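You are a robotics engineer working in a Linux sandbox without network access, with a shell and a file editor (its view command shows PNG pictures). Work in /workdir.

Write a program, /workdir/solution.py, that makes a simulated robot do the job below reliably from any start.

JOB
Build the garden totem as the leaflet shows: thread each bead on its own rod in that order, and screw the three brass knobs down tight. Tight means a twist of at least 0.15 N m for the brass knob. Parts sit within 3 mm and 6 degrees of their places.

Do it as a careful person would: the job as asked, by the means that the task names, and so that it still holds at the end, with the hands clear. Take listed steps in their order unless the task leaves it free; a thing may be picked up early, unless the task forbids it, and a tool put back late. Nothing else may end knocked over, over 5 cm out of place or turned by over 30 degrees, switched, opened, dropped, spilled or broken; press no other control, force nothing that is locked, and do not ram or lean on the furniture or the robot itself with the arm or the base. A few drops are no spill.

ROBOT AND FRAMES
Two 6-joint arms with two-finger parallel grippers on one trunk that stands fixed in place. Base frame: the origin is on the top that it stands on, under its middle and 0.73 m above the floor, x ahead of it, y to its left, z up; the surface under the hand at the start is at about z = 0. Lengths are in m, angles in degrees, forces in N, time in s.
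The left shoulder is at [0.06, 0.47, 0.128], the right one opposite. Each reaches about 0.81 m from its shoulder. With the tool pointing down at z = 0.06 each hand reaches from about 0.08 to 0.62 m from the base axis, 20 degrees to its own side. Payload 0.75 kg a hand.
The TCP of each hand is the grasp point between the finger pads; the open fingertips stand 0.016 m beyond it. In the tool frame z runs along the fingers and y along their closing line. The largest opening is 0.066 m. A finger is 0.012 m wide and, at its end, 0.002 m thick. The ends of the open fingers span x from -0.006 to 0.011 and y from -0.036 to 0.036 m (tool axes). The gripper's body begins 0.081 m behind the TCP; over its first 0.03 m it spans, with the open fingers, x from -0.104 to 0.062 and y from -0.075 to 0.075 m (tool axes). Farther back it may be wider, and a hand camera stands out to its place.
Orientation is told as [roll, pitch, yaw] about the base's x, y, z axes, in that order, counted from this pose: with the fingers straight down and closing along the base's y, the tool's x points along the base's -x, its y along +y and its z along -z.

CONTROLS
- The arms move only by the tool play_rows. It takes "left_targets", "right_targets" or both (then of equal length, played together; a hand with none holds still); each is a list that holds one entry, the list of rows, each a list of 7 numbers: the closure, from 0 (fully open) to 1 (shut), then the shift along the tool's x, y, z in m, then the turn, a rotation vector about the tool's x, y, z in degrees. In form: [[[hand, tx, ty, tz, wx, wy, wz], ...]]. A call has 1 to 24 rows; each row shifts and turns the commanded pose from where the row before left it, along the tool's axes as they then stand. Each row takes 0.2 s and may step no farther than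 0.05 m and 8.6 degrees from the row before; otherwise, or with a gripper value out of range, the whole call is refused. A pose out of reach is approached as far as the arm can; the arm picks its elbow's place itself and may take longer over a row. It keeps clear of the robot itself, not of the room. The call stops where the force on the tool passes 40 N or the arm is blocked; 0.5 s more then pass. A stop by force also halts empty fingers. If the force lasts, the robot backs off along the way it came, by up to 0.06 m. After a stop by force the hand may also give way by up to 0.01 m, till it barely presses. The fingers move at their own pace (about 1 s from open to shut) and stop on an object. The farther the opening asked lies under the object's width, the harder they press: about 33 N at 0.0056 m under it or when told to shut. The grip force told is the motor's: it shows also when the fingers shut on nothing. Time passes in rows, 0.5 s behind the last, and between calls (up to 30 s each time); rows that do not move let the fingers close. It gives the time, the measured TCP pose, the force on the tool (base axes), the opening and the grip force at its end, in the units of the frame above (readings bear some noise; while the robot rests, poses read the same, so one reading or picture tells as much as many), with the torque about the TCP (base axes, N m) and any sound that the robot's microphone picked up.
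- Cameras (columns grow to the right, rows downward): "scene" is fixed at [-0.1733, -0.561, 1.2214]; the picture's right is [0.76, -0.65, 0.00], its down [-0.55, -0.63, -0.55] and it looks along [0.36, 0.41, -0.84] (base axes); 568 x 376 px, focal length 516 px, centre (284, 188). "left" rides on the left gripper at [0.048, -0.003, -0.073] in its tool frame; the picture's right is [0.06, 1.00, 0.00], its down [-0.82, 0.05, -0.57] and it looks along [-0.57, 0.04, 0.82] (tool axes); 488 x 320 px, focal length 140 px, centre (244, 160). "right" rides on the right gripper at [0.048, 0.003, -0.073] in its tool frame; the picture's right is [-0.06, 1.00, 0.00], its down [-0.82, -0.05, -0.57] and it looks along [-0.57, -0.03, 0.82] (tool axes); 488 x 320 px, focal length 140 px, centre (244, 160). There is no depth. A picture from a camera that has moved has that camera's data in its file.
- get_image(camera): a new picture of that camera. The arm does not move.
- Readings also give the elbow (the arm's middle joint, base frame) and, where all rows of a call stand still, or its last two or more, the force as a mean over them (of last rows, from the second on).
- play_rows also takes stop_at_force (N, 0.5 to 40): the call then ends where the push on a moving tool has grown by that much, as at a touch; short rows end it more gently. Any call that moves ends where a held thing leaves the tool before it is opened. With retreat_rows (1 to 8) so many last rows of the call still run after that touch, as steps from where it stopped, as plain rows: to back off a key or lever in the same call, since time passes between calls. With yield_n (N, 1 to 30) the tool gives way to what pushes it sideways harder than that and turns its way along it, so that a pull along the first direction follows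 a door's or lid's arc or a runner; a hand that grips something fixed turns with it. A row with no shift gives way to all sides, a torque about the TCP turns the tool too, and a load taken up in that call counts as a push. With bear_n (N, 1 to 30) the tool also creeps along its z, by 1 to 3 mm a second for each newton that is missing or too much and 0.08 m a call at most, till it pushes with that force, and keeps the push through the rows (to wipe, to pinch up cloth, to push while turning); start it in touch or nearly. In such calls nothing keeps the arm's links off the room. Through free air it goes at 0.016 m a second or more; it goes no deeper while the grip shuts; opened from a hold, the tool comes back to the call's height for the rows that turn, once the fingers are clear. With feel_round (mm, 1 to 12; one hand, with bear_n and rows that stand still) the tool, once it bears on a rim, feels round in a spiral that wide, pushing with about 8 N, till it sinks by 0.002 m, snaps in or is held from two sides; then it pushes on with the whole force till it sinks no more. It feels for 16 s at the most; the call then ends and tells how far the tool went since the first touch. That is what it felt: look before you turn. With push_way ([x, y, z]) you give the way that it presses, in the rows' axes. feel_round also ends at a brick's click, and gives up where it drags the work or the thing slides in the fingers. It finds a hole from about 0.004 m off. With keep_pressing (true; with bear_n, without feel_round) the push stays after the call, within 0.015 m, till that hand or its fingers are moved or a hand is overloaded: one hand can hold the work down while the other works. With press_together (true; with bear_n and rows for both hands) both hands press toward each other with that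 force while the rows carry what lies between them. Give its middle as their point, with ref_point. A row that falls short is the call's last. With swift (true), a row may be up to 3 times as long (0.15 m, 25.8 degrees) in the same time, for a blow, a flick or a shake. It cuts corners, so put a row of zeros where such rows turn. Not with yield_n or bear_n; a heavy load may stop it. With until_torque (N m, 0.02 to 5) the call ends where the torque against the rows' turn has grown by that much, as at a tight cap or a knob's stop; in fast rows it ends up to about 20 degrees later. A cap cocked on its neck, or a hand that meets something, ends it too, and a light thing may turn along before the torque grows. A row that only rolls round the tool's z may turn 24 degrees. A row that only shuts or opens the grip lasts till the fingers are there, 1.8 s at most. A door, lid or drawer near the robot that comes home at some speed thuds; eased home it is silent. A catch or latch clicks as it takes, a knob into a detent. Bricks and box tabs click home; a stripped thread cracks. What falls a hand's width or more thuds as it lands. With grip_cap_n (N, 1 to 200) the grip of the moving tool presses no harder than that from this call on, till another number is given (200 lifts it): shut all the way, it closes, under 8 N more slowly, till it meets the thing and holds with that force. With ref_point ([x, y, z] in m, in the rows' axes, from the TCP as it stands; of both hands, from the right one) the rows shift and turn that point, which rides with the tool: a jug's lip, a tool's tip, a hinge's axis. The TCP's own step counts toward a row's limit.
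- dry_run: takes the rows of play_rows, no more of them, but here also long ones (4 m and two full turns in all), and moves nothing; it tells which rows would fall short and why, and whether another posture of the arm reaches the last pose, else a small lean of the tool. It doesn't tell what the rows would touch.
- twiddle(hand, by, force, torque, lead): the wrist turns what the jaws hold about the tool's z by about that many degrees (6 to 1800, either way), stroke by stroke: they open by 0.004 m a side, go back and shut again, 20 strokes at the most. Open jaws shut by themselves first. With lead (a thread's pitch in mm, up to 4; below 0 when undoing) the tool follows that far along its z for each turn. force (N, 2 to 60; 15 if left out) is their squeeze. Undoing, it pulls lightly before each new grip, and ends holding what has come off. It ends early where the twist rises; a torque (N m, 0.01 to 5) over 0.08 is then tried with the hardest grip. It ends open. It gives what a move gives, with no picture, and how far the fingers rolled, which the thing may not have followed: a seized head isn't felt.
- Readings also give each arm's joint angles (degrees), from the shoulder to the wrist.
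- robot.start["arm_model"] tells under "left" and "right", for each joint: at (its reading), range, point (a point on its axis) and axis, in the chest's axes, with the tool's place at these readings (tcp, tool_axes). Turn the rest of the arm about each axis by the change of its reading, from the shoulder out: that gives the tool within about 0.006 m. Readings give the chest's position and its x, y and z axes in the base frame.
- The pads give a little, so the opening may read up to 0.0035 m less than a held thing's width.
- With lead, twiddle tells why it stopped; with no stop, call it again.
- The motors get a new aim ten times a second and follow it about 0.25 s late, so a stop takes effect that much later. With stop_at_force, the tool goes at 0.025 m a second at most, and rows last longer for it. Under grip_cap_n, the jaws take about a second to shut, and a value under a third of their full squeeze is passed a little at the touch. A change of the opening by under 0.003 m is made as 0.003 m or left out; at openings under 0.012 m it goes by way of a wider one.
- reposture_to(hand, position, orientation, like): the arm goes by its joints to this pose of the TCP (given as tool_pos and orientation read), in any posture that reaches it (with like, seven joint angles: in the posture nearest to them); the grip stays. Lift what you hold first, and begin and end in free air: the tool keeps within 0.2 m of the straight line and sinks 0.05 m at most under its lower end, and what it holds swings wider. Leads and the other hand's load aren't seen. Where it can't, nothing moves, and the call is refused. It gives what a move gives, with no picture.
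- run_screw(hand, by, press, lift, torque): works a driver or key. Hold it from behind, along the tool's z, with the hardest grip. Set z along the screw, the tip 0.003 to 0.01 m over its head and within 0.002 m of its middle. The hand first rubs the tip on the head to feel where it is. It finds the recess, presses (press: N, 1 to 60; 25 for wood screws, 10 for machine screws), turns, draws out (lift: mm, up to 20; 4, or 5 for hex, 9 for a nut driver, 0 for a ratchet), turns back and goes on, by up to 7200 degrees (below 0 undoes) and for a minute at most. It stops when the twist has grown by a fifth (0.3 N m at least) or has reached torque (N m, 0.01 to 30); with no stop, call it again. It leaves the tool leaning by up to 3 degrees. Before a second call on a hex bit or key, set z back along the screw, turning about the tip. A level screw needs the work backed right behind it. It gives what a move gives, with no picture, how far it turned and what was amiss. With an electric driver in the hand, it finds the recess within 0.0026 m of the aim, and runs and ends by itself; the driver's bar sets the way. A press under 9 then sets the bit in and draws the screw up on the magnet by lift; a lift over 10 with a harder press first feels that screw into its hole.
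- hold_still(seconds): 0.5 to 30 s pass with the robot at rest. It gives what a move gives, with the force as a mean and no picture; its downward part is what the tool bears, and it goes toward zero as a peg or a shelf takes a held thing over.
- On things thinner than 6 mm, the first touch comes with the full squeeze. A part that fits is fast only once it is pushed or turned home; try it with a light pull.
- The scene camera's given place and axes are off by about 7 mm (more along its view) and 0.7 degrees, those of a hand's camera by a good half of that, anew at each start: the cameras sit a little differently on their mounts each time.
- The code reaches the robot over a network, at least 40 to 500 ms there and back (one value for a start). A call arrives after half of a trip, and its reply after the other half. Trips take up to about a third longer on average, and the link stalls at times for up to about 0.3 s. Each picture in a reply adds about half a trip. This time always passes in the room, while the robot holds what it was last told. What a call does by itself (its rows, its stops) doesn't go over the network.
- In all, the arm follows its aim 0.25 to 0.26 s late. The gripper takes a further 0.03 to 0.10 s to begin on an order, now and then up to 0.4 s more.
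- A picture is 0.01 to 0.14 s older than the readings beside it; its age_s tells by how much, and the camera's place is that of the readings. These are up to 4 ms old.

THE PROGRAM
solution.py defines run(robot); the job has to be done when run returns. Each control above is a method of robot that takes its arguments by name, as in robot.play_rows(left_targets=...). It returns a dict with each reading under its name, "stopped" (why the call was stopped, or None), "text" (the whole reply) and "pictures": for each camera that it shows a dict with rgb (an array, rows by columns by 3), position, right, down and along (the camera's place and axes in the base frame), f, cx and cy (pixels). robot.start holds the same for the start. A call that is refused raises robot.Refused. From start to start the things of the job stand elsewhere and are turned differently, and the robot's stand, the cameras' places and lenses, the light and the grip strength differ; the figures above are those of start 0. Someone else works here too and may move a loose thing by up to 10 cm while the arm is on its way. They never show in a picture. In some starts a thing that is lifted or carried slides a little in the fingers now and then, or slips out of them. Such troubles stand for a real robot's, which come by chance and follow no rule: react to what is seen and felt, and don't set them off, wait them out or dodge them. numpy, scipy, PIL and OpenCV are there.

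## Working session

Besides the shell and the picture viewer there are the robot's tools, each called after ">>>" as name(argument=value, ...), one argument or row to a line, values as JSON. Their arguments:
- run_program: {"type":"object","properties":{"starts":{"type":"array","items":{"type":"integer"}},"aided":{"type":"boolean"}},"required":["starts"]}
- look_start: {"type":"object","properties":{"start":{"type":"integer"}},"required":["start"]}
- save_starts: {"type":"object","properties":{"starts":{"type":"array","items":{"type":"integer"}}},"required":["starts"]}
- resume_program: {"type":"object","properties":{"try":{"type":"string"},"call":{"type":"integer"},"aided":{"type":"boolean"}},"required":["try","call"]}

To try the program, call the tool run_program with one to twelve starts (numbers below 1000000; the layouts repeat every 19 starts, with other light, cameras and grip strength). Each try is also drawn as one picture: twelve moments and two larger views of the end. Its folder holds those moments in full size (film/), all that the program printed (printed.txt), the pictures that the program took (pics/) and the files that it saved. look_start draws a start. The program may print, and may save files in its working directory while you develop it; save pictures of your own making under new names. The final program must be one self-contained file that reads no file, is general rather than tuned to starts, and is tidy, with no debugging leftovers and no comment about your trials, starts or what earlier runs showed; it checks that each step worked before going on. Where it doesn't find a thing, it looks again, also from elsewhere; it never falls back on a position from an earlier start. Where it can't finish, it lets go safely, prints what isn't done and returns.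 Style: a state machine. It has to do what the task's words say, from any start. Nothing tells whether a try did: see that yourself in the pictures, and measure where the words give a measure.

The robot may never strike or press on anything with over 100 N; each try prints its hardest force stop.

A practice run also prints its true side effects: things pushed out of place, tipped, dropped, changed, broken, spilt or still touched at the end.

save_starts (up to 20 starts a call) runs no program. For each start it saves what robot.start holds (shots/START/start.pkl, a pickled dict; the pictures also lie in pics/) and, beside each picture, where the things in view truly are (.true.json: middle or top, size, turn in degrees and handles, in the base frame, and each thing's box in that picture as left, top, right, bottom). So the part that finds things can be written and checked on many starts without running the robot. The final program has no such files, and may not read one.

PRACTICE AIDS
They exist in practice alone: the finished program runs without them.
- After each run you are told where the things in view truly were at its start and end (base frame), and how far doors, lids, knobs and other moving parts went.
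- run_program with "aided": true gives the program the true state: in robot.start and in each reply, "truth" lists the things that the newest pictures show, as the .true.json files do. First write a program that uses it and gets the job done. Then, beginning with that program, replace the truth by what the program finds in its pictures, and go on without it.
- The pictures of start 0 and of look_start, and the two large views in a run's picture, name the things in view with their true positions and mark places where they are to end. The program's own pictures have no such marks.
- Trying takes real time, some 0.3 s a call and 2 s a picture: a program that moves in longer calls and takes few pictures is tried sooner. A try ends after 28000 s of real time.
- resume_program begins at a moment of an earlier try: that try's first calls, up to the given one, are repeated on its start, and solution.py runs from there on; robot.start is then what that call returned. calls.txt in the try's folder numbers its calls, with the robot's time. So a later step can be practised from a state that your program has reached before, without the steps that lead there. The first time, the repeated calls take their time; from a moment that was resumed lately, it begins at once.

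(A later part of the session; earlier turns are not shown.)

```bash
cd /workdir && wc -l src/*.py && cat src/p6_job.py
```

```text
   83 src/dev.py
  165 src/p1_geometry.py
  462 src/p2_vision.py
  345 src/p3_scene.py
  186 src/p4_arm.py
  355 src/p5_plan.py
  369 src/p6_job.py
 1965 total


# ---------------------------------------------------------------------------------------------
# The job
# ---------------------------------------------------------------------------------------------

ATTEMPTS = 14                                 # at one place on a rod, before that rod is left
SLACKS = (0.0, 0.002, 0.004)
KNOB_GRIP = np.array([0, 0, 0.009])           # a knob's middle in the hand that turns it
KNOB_OPENING = 0.034
SEATING_TWIST, TIGHT_TWIST = 0.1, 0.2         # in N m as read, with the wrist's own friction


def fit_load(view):
    """The held part as a view shows it, placed in the tool's axes; None if it does not show.

    It keeps the tilt that it was thought to have, unless another one fits clearly better.
    """
    load = view.load

    def fit(tilt, freedom):
        part = Part(load.kind, view.from_tool(load.position),
                    view.tool_axes @ turn(1, tilt * DEG) @ load.axis, [0.004, 0.0005, 0.004, 0, 0, 0])
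        part.held, part.frame = True, view.tool_axes
        adjust([part], [view], (12, 6))
        part.spread[3:] = freedom / 3, freedom, freedom / 3
        adjust([part], [view], (5, 3, 2))
        return merit(part, [view]), part

    kept, part = fit(0, 0.0)
    tilts = range(0, 180 if load.shape.symmetric else 360, 30)
    best, other = max((fit(tilt, 15 * DEG) for tilt in tilts), key=lambda trial: trial[0])
    if best > 1.2 * kept + 0.003 and angle_between(other.axis, part.axis) > 5 * DEG:
        part = other
    axis = part.axis @ view.tool_axes
    axis = -axis if load.shape.symmetric and axis[2] > 0 else axis
    position = (part.position - view.tool_position) @ view.tool_axes
    return Part(load.kind, position, axis) if agreement(part, [view]) > SEEN / 2 else None


class Job:
    """The state machine. Each state does one step, checks it and returns the next state."""

    def __init__(self, robot):
        self.robot = robot
        self.arms = {side: Arm(robot, side) for side in SIDES}
        self.arm = self.arms["left"]          # the arm at work; the other one is parked
        self.scene = self.rod = self.part = self.plan = None
        self.attempts, self.shunned, self.tight = Counter(), [], set()
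        self.tours = self.strokes = 0

    def run(self):
        state = self.survey
        while state:
            try:
                state = state()
            except (Interrupted, self.robot.Refused) as reason:
                print(f"{state.__name__}: {reason}")
                state = self.recover if state != self.recover else self.choose

    # ---- helpers ----------------------------------------------------------------------------

    @property
    def base(self):
        return self.scene.base

    @property
    def planner(self):
        return Planner(self.scene, self.arms)

    def best_plan(self, task):
        """The plan for a task that gives up the least room."""
        plans = (task(Planner(self.scene, self.arms, slack)) for slack in SLACKS)
        return next(filter(None, plans), Plan(np.inf))

    def wanted(self, rod):
        return (*LEAFLET[rod], KNOB, KNOB)[len(self.base.stacks[rod])]

    def go(self, joints):
        self.arm.travel(self.planner.route(self.arm, joints))

    def use(self, side):
        if side != self.arm.side:
            self.go(station(self.arm.side, *PARKED))
            self.arm = self.arms[side]

    def look_at(self, points, near=None, **wishes):
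        near = self.arm.joints if near is None else near
        self.go(self.planner.viewpoint(self.arm, np.array(points), near, **wishes))
        return self.arm.look()

    def nearest_side(self, point):
        return min(SIDES, key=lambda side: np.linalg.norm(point - SHOULDERS[side]))

    def holds(self):
        load = self.arm.load
        return load and abs(self.arm.gap - 2 * load.shape.extent(load.axis[1])) < 0.006

    def check_load(self, view):
        load = self.holds() and fit_load(view)
        if not load:
            raise Interrupted("the part is not in the hand as it should be")
        self.arm.load = load

    def plan_delivery(self):
        arm = self.arm
        self.plan = self.best_plan(lambda planner: planner.delivery(arm.side, arm.load, self.rod))
        if not self.plan:
            raise Interrupted("there is no place for the part")

    def tour(self):
        """Views of the whole table by the arm at work, from a little elsewhere each time."""
        side, views = self.arm.side, []
        self.tours += 1
        change = np.r_[0.03 * turn(2, 2.4 * self.tours)[:2, 0], 0.01, 15 * np.sin(self.tours), 0]
        for pose in TOUR:
            joints = station(side, *pose + change)
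            room = self.planner.room(side, joints[None], self.arm.gap, self.arm.load).min()
            if room > 0.01 and np.isfinite(self.planner.strain(side, joints)):
                self.go(joints)
                views.append(self.arm.look())
        return views

    # ---- finding ----------------------------------------------------------------------------

    def survey(self):
        """Park both arms; then each takes its pictures of the table and is parked again."""
        views = []
        for side, arm in self.arms.items():
            position, axes = arm.pose
            raised = (position + 0.15 * (SHOULDERS[side] - position)) * [1, 1, 0] + 0.27 * UP
            arm.travel([inverse(side, raised, axes), station(side, *PARKED)])
        for side, arm in self.arms.items():
            for pose in TOUR:
                arm.travel([station(side, *pose)])
                views.append(arm.look())
            arm.travel([station(side, *PARKED)])
        self.scene = Scene(views)
        return self.choose

    def choose(self):
        """Take on the lowest open place of the totem, with the knobs last."""
        rods = [rod for rod in RODS if rod not in self.tight and self.attempts[rod] < ATTEMPTS]
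        if self.arm.load and self.rod in rods:
            self.attempts[self.rod] += 1
            return self.inspect
        if self.arm.load or not rods:
            return self.finish
        self.rod = min(rods, key=lambda rod: (self.wanted(rod) == KNOB,
                                              len(self.base.stacks[rod]) + self.attempts[rod] // 4))
        self.attempts[self.rod] += 1
        if KNOB in self.base.stacks[self.rod]:
            return self.regrip
        parts = [part for part in self.scene.loose if part.kind == self.wanted(self.rod)]
        if not parts:
            return self.search
        if len(parts) > 1:
            parts.sort(key=lambda part: self.planner.grasp(part, self.rod, self.shunned).cost)
        self.part = parts[0]
        plain = self.part.kind != KNOB and self.part.tilt < 2 * DEG and self.attempts[self.rod] == 1
        return self.approach if plain else self.examine

    def search(self):
        """Look all over the table for the part that is wanted and for the base."""
        views, kind = [], self.wanted(self.rod)
        for side in sorted(SIDES, key=lambda side: side != self.arm.side)[:1 if self.arm.load else 2]:
            self.use(side)
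            views += self.tour()
            if not self.scene.follow_base(views):
                self.scene.find_base(views)
            self.scene.review(views, thorough=True)
            if self.arm.load or any(part.kind == kind for part in self.scene.loose):
                return self.choose
        self.base.stacks[self.rod].append(kind)
        return self.verify

    def examine(self):
        """Look at the part closely from two sides, to learn how it lies."""
        self.use(self.nearest_side(self.part.position))
        self.arm.open(WIDEST)
        views = []
        for _ in range(2):
            views.append(self.look_at([self.part.position], taken=views, steep=0.3))
        if not self.scene.recognise(self.part, views):
            self.scene.review(views, thorough=True)
            return self.choose
        self.scene.review(views)
        return self.approach if self.part in self.scene.loose else self.choose

    # ---- taking -----------------------------------------------------------------------------

    def approach(self):
        """Go close to the part, and see that it and its neighbours still are where they were."""
        plan = self.best_plan(lambda planner: planner.grasp(self.part, self.rod, self.shunned))
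        if not plan:
            return self.choose
        self.use(plan.side)
        self.go(plan.joints(plan.point + plan.way_out))
        self.arm.open(plan.gap)
        view = self.arm.look()
        found = self.scene.follow_part(self.part, [view])
        if self.scene.review([view]) or not found:
            return self.choose
        if np.linalg.norm(self.part.position - plan.point) > 0.007:
            return self.choose
        self.plan, plan.point = plan, self.part.position
        return self.grasp

    def grasp(self):
        arm, plan, part = self.arm, self.plan, self.part
        self.shunned.append(plan)
        arm.move(plan.load.position, plan.point, plan.axes, step=0.008, free=False)
        arm.centre(plan.load.position, plan.point, 0.0007 if part.kind == KNOB else 0.0015)
        arm.grip(GENTLE)
        position, axes = arm.pose
        arm.load = Part(part.kind, (part.position - position) @ axes * [1, 0, 1],
                        part.axis @ axes * np.sign(part.axis @ axes @ plan.load.axis))
        if self.holds():
            self.scene.loose.remove(part)
        else:
            arm.open(plan.gap)
        arm.shift(plan.way_out, free=False)
        return self.inspect if arm.load else self.choose

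    def inspect(self):
        """See how the part lies in the hand, and whether it can go on its rod like that."""
        self.check_load(self.arm.look())
        self.plan_delivery()
        return self.aim if self.plan.on_rod else self.put_down

    def put_down(self):
        """Stand the part on a free place, from which it can be taken in a better way."""
        arm, plan = self.arm, self.plan
        self.go(plan.joints(plan.point + plan.way_out))
        view = arm.look()
        if self.scene.review([view]):
            return self.choose
        self.check_load(view)
        arm.move(arm.load.position, plan.point, plan.axes, step=0.006, free=False)
        self.scene.loose.append(Part(arm.load.kind, plan.point, plan.axes @ arm.load.axis))
        arm.open(plan.gap)
        arm.shift(plan.way_out, free=False)
        return self.choose

    # ---- threading --------------------------------------------------------------------------

    def above_rod(self):
        return self.plan.joints(self.base.tip(self.rod) + (0.016 + self.arm.load.shape.half) * UP)

    def aim(self):
        """From beside the rod, see in one picture where its tip and the held part are."""
        tip, top = self.base.tip(self.rod), self.base.top(self.rod)
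        view = self.look_at([tip, (tip + top) / 2, top, *self.base.world(Base.POINTS[::16])],
                            self.above_rod())
        self.check_load(view)
        if not (self.scene.follow_base([view]) and self.scene.follow_rod(self.rod, view)):
            return self.search
        if np.linalg.norm(self.base.tip(self.rod) - tip) > 0.01:
            return self.choose
        self.plan_delivery()
        return self.thread if self.plan.on_rod else self.put_down

    def thread(self):
        """Bring the part's hole over the rod's tip, and lower it on to the rod."""
        arm, plan, tip = self.arm, self.plan, self.base.tip(self.rod)
        mouth = arm.load.position - arm.load.shape.half * arm.load.axis
        self.go(self.above_rod())
        arm.move(mouth, tip + HOVER * UP, plan.axes, step=0.004)
        arm.centre(mouth, tip, 0.0007)
        if arm.load.kind == KNOB:
            arm.move(mouth, tip - 0.004 * UP, plan.axes, step=0.002, free=False)
            self.base.stacks[self.rod].append(KNOB)
            self.strokes = 0
            return self.screw
        arm.move(mouth, tip - 0.012 * UP, plan.axes, step=0.003, free=False)
        if arm.point(mouth)[2] > tip[2] - 0.006:
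            raise Interrupted("the bead does not go on the rod")
        return self.release

    def release(self):
        """Take the bead down the rod as far as the hand can go, and let it slide home."""
        arm, plan, load = self.arm, self.plan, self.arm.load
        self.base.stacks[self.rod].append(load.kind)
        arm.move(load.position, plan.point, plan.axes, step=0.008, free=False)
        arm.open(plan.gap)
        arm.move(load.position, self.base.tip(self.rod) + (0.012 + load.shape.half) * UP, free=False)
        return self.verify

    def verify(self):
        """See that the rod bears the part that was put on it last."""
        stack, views = self.base.stacks[self.rod], []
        while len(views) < 3:
            place = self.base.threaded(self.rod)[-1]
            points = place.world(circle(place.shape.radius, 0, 6))
            views.append(self.look_at([place.position, *points], taken=views, steep=0.0))
            self.scene.follow_base(views[-1:])
            part = self.scene.topmost(self.rod, views[-1])
            if part and stack[-1] == KNOB:
                return self.regrip
            if part and abs(part.position[2] - place.position[2]) < 0.006:
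                self.attempts[self.rod], self.shunned = 0, []
                return self.choose
        stack.pop()
        self.scene.review(views, thorough=True)
        return self.choose

    # ---- screwing ---------------------------------------------------------------------------

    def roll_limit(self):
        return min(150 * DEG, WRIST_RANGE - 4 * DEG - self.arm.reading[4])

    def screw(self):
        """Turn the knob by one stroke of the wrist, or till it meets its seat."""
        arm = self.arm
        self.strokes += 1
        stopped = arm.roll(self.roll_limit() - arm.reading[5], until_torque=SEATING_TWIST)
        if stopped:
            return self.tighten
        arm.open(KNOB_OPENING)
        return self.regrip if self.strokes < 16 else self.choose

    def regrip(self):
        """Turn the open hand back, see where the knob has got to, and take it again."""
        arm = self.arm
        arm.roll(-self.roll_limit() - arm.reading[5])
        knob = self.scene.topmost(self.rod, arm.look())
        if not knob:
            raise Interrupted("the knob does not show on its rod")
        self.part = knob
        if np.linalg.norm(arm.point(KNOB_GRIP) - knob.position) > 0.002:
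            arm.move(KNOB_GRIP, knob.position, step=0.002, free=False)
        arm.centre(KNOB_GRIP, knob.position, 0.0007)
        arm.grip(GENTLE)
        return self.screw

    def tighten(self):
        """Twist the seated knob with the hardest grip, in short strokes, till it is tight."""
        arm = self.arm
        for _ in range(3):
            arm.grip(HARDEST)
            twists = []
            for _ in range(5):
                arm.roll(4 * DEG)
                twists.append(arm.twist)
            print("twists", twists, arm.gap)
            arm.open(KNOB_OPENING)
        self.tight.add(self.rod)
        arm.shift(0.03 * UP, free=False)
        return self.choose

    # ---- ending -----------------------------------------------------------------------------

    def recover(self):
        """After a move has gone wrong, get clear and take stock."""
        arm = self.arm
        if not self.holds():
            arm.open(min(arm.gap + 0.01, WIDEST))
        arm.shift(0.04 * UP, free=False)
        return self.choose

    def finish(self):
        self.go(station(self.arm.side, *PARKED))
        for rod in RODS:
            if rod not in self.tight:
                print(f"Not done: rod {rod + 1} still needs its {self.wanted(rod)}.")


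def run(robot):
    Job(robot).run()
```

```bash
cd /workdir && cat src/p4_arm.py src/dev.py build.py ed.py
```

```text
# ---------------------------------------------------------------------------------------------
# Moving an arm
# ---------------------------------------------------------------------------------------------

WIDEST = 0.066                                # the gripper's largest opening
GENTLE, HARDEST = 15, 200                     # grip forces in N
ROWS_PER_CALL = 24
ROLL = np.eye(6)[5]


class Interrupted(Exception):
    """A move ended early, or there was no clear way for it."""


def strides(side, path):
    """How far the hand shifts and turns in each step of a path of joint angles."""
    positions, axes = forward(side, path)
    back = np.swapaxes(axes[:-1], 1, 2)
    return (back @ np.diff(positions, axis=0)[..., None])[..., 0], rotation_vector(back @ axes[1:])


def step_count(side, start, goal, shift, angle):
    shifts, turns = strides(side, np.linspace(start, goal, 6))
    return np.maximum(np.linalg.norm(shifts, axis=1) / shift,
                      np.linalg.norm(turns, axis=1) / angle).sum()


def eased(steps):
    """Shares of a way that begins and ends softly and would take so many steps at full speed."""
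    return (1 - np.cos(np.linspace(0, np.pi, int(steps * np.pi / 2) + 3)[1:, None])) / 2


class Lag:
    """How far each soft joint trails its aim, by its load and its way; it is learnt on the go."""

    def __init__(self):
        self.terms = DEG * np.array([[0, 0.14, 0, 0], [-0.2, 0.5, -0.96, 0.6], [0, 0.3, -0.4, 0.15],
                                     [0, 0.15, 0, 0], [0, 0.22, -0.25, 0], [0, 0.18, 0, 0]])
        self.doubt = np.tile(np.eye(4) * 0.5, (6, 1, 1))

    @staticmethod
    def causes(joints, way):
        upper, forearm, hand = np.sin(np.cumsum(joints[[1, 2, 4]]) + [ELBOW_OFFSET, 0, 0])
        load = np.array([0, upper + 0.6 * forearm + 0.15 * hand, forearm + 0.3 * hand, 0, hand, 0])
        return np.stack([np.ones(6), way, load, way * abs(load)], 1)

    def predict(self, joints, way):
        return np.sum(self.terms * self.causes(joints, way), 1)

    def learn(self, joints, way, lag):
        misses = lag - self.predict(joints, way)
        for joint in np.flatnonzero((way != 0) & (abs(misses) < 0.9 * DEG)):
            causes = self.causes(joints, way)[joint]
            link = self.doubt[joint] @ causes
            gain = link / (causes @ link + 1)
            self.terms[joint] += gain * misses[joint]
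            self.doubt[joint] += 0.002 * np.eye(4) - np.outer(gain, link)


class Arm:
    """An arm with its gripper and camera. It takes and gives true poses, not those it reads."""

    def __init__(self, robot, side):
        self.robot, self.side, self.lag, self.closure = robot, side, Lag(), 0.0
        self.picture = self.note(robot.start)["pictures"][side]
        self.calibration = Calibration(side, self.picture, *forward(side, self.reading))
        self.aim, self.aim_known = self.reading, False
        self.load = None                      # the part that it holds, placed in the tool's axes

    def note(self, reply):
        angles = Rotation.from_euler("xyz", reply[f"{self.side}_orientation"], degrees=True)
        self.reading = inverse(self.side, np.array(reply[f"{self.side}_tool_pos"]),
                               angles.as_matrix() @ TOOL_DOWN)
        self.gap, self.twist = reply[f"{self.side}_finger_gap"], reply[f"{self.side}_torque"][2]
        return reply

    @property
    def joints(self):
        return self.reading + self.calibration.joints.value

    @property
    def pose(self):
        return forward(self.side, self.joints)

    def point(self, offset):
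        position, axes = self.pose
        return position + axes @ offset

    def last_view(self):
        return View(self.calibration, self.picture, self.gap, self.load)

    def look(self):
        self.picture = self.robot.get_image(camera=self.side)["pictures"][self.side]
        view = self.last_view()
        self.reading = view.reading
        return view

    def play(self, aims, **options):
        """Send joint aims as rows; returns why the robot stopped early, or None."""
        for first in range(0, len(aims), ROWS_PER_CALL):
            batch = aims[first:first + ROWS_PER_CALL]
            shifts, turns = strides(self.side, np.array([self.aim, *batch]))
            rows = np.c_[np.full(len(batch), self.closure), shifts, turns / DEG].round(8).tolist()
            reply = self.note(self.robot.play_rows(**{f"{self.side}_targets": [rows]}, **options))
            self.aim = batch[-1]
            if reply["stopped"] or "out of reach" in reply["text"]:
                self.aim, self.aim_known = self.reading, False
                return reply["stopped"] or "a pose was out of reach"
        return None

    def follow(self, path, free=True):
        """Go along a path of joint angles, aiming ahead by the lag; free means without touch."""
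        path = np.array([self.joints, *path]) - self.calibration.joints.value
        ways = np.sign(np.diff(path, axis=0)) * (np.ptp(path, axis=0) > 0.08 * DEG)
        aims = [self.aim]
        for joints, way in zip(path, [ways[0], *ways]):
            aim = joints + self.lag.predict(joints, way)
            count = int(step_count(self.side, aims[-1], aim, 0.048, 8.3 * DEG)) + 1
            aims += list(np.linspace(aims[-1], aim, count + 1)[1:])
        stopped = self.play(aims[1:] + aims[-1:])
        if stopped or (free and np.linalg.norm(strides(self.side, [path[-1], self.reading])[0]) > 0.025):
            raise Interrupted(stopped or "the hand did not arrive")
        if free and self.aim_known:
            moved = (path[-1] - path[-8:][0]) * ways[-1] > 0.3 * DEG
            self.lag.learn(self.reading, ways[-1] * moved, self.aim - self.reading)

    def travel(self, corners):
        """Go through free air by way of these joint angles."""
        if not self.aim_known:
            self.renew_aim()
        corners = [self.joints, *corners]
        self.follow(np.concatenate([
            start + (goal - start) * eased(step_count(self.side, start, goal, 0.04, 7.5 * DEG))
            for start, goal in zip(corners, corners[1:])]))

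    def renew_aim(self):
        """Rows count from the aim before them, which a stop leaves unknown: set it outright."""
        self.aim = self.reading + self.lag.predict(self.reading, np.zeros(6))
        position, axes = forward(self.side, self.aim)
        angles = Rotation.from_matrix(axes @ TOOL_DOWN).as_euler("xyz", degrees=True)
        mirror = np.where([1, 0, 0, 1, 0, 1], -SIDES[self.side], 1)
        try:
            reply = self.note(self.robot.reposture_to(
                hand=self.side, position=position.tolist(), orientation=angles.tolist(),
                like=np.insert(self.aim * mirror / DEG, 2, 0).tolist()))
        except self.robot.Refused:
            reply = {"stopped": True}
        self.aim_known = not reply["stopped"]
        self.aim = self.aim if self.aim_known else self.reading

    def move(self, offset, point, axes=None, step=0.012, free=True):
        """Bring a point of the hand to a point in the room, along a straight line."""
        start, start_axes = self.point(offset), self.pose[1]
        turning = rotation_vector(start_axes.T @ (start_axes if axes is None else axes))
        shares = eased(max(np.linalg.norm(point - start) / step, np.linalg.norm(turning) / 0.08))
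        poses = start_axes @ Rotation.from_rotvec(shares * turning).as_matrix()
        self.follow(inverse(self.side, start + shares * (point - start) - poses @ offset, poses), free)

    def shift(self, step, **options):
        self.move(np.zeros(3), self.pose[0] + step, **options)

    def centre(self, offset, point, tolerance):
        """Bring a point of the hand level with a point in the room, by small turns of the wrist."""
        for _ in range(4):
            miss = (point - self.point(offset))[:2]
            if np.linalg.norm(miss) < tolerance:
                return
            wrist = joint_twists(self.side, self.joints)[:, 3:5]
            moves = wrist[:3] + np.cross(wrist[3:].T, self.point(offset)).T
            turns = np.clip(np.linalg.solve(moves[:2], miss), -2 * DEG, 2 * DEG)
            self.follow([self.joints + np.r_[0, 0, 0, turns, 0]])

    def roll(self, angle, step=23 * DEG, **options):
        """Turn about the fingers' axis alone; returns why it stopped early, or None."""
        angles = np.linspace(0, angle, int(abs(angle) / step) + 2)[1:, None]
        return self.play(self.aim + angles * ROLL, **options)

    def grip(self, force):
        self.closure = 1.0
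        self.play([self.aim] * 2, grip_cap_n=force)

    def open(self, gap):
        self.closure, self.load = max(0.0, 1 - gap / WIDEST), None
        self.play([self.aim])


# ======================= development wrappers =======================
import pickle, time, traceback, copy as _copy
cv2.setNumThreads(1)
np.set_printoptions(precision=1, suppress=True, linewidth=200)
LOG = []
CUR = {"state": None, "job": None, "pics": 0, "calls": 0, "time": 0, "truth": None}
_note = Arm.note
def note(self, reply):
    CUR["calls"] += 1; CUR["time"] = reply["time"]
    heard = [l for l in reply["text"].split("\n") if "heard" in l]
    if heard or reply.get("stopped"): print("    !", CUR["time"], heard, str(reply.get("stopped"))[:110])
    return _note(self, reply)
Arm.note = note
def look(self):
    r = self.robot.get_image(camera=self.side)
    self.picture = r["pictures"][self.side]
    view = self.last_view(); self.reading = view.reading
    CUR["pics"] += 1; CUR["calls"] += 1; CUR["truth"] = r.get("truth")
    job = CUR["job"]
    LOG.append(dict(n=CUR["pics"], call=CUR["calls"], state=CUR["state"], side=self.side, gap=self.gap, truth=r.get("truth"), rod=job.rod,
                    picture={k: v for k, v in self.picture.items() if k != "rgb"},
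                    blob=pickle.dumps(pack(job))))
    return view
Arm.look = look
def pk(b):
    return None if b is None else (getattr(b, "kind", None), b.position, b.axes)
def pack(job):
    s = job.scene
    d = dict(load=pk(job.arm.load), part=pk(job.part), cal={k: (a.calibration.joints.value, a.calibration.mount.value, a.calibration.wood, a.calibration.camera_position, a.calibration.camera_axes) for k, a in job.arms.items()})
    if s: d.update(board=pk(s.board), leaflet=pk(s.leaflet), base=pk(s.base), stacks=s.base.stacks, loose=[pk(p) for p in s.loose])
    return d
def mm(v): return str((np.asarray(v) * 1000).round(1)).replace("  ", " ")
def wrap(cls, name, show):
    f = getattr(cls, name) if cls else globals()[name]
    def g(*a, **k):
        r = f(*a, **k)
        t = show(r, *a, **k)
        if t: print("    ", name, t)
        return r
    setattr(cls, name, g) if cls else globals().__setitem__(name, g)
_agreement = agreement
def inroom(load, v):
    p = Part(load.kind, v.from_tool(load.position), v.tool_axes @ load.axis); p.held = True; return p
def agreement(*a, **k):
    CUR["agree"] = r = _agreement(*a, **k); return r
wrap(None, "fit_load", lambda r, v: "%.2f %s tilt %.0f (was %s %.0f) gap %.1f" % (_agreement(inroom(r, v), [v]) if r else 0, r and mm(r.position), np.arctan2(r.axis[0], -r.axis[2]) / DEG if r else 0, mm(v.load.position), np.arctan2(v.load.axis[0], -v.load.axis[2]) / DEG, v.gap * 1000))
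wrap(Scene, "follow_base", lambda r, s, v: "%s %.2f %s %s" % (r, CUR["agree"], mm(s.base.value[:3]), s.base.value[3:] / DEG))
_frod = Scene.follow_rod
def frod(s, rod, view):
    p = s.base.position; r = _frod(s, rod, view); print("     follow_rod", r, "%.2f" % CUR["agree"], mm(s.base.position - p), "tip", mm(s.base.tip(rod))); return r
Scene.follow_rod = frod
wrap(Scene, "topmost", lambda r, s, rod, v: "%.2f %s" % (CUR["agree"], r and mm(r.position - s.base.threaded(rod)[-1].position)))
wrap(Scene, "follow_part", lambda r, s, p, v: "%s %.2f %s at %s" % (r, CUR["agree"], mm(p.value[:3]), mm(p.position)))
wrap(Scene, "recognise", lambda r, s, p, v: "%s %.2f %s tilt %.0f" % (r, _agreement(p, v), mm(p.position), p.tilt / DEG))
wrap(Scene, "in_doubt", lambda r, s, p, v: r and "%s %s %.2f" % (p.kind, mm(p.position), CUR["agree"]))
wrap(Scene, "review", lambda r, s, v, **k: r and "found; last %s %s" % (s.loose[-1].kind, mm(s.loose[-1].position)))
wrap(Arm, "centre", lambda r, a, o, p, t: mm(a.point(o) - p))
wrap(Arm, "move", lambda r, a, o, p, *x, **k: CUR["state"] in ("thread", "release", "regrip", "put_down", "grasp") and mm(a.point(o) - p))
wrap(Job, "best_plan", lambda r, j, t: "none" if not r else "%s cost %.1f lean %.0f slant %.0f rod %s at %s gap %.0f" % (r.side, r.cost, angle_between(r.axes[:, 2], -UP) / DEG, angle_between(r.load.axis, -UP) / DEG, r.on_rod, mm(r.point), r.gap * 1000))
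STOP = None
def run(robot):
    job = CUR["job"] = Job(robot)
    def state_wrap(name):
        f = getattr(Job, name)
        def g(self):
            CUR["state"] = name
            if name == "choose" and STOP and STOP(self): return None
            if name != "choose": print("%s t%.0f c%d p%d cpu%.0f" % (name, CUR["time"], CUR["calls"], CUR["pics"], time.process_time()), "" if self.rod is None else "rod %d %s #%d" % (self.rod, self.wanted(self.rod), self.attempts[self.rod]))
            return f(self)
        g.__name__ = name
        setattr(Job, name, g)
    for name in STATES: state_wrap(name)
    try:
        job.run()
        print("END t%.0f c%d p%d cpu%.0f" % (CUR["time"], CUR["calls"], CUR["pics"], time.process_time()), job.tight, [len(s) for s in job.base.stacks])
    except Exception:
        print(traceback.format_exc())
    finally:
        pickle.dump(LOG, open("log.pkl", "wb"))
STATES = "survey choose search examine approach grasp inspect put_down aim thread release verify screw regrip tighten recover finish shift_base".split()
STATES = [s for s in STATES if hasattr(Job, s)]
import glob,sys
def source():
    return ''.join(open(f).read() for f in sorted(glob.glob('/workdir/src/p*.py')))
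if __name__=='__main__':
    s=source()
    open('/workdir/totem.py','w').write(s)
    if len(sys.argv)>1:
        open('/workdir/solution.py','w').write(s+(open('/workdir/src/dev.py').read()+'\n'.join(sys.argv[2:])+'\n' if sys.argv[1]=='dev' else ''))
    print(len(s.split('\n')),'lines')
import glob
def sub(a,b):
    fs=[f for f in glob.glob('/workdir/src/*.py') if a in open(f).read()]
    assert len(fs)==1,(fs,a)
    s=open(fs[0]).read();assert s.count(a)==1,(s.count(a),a)
    open(fs[0],'w').write(s.replace(a,b))
def block(start,end,new):
    fs=[f for f in glob.glob('/workdir/src/p*.py') if start in open(f).read()]
    assert len(fs)==1,(fs,start)
    s=open(fs[0]).read();assert s.count(start)==1;i=s.index(start);j=s.index(end,i+1) if end else len(s)
    open(fs[0],'w').write(s[:i]+new+s[j:])
```

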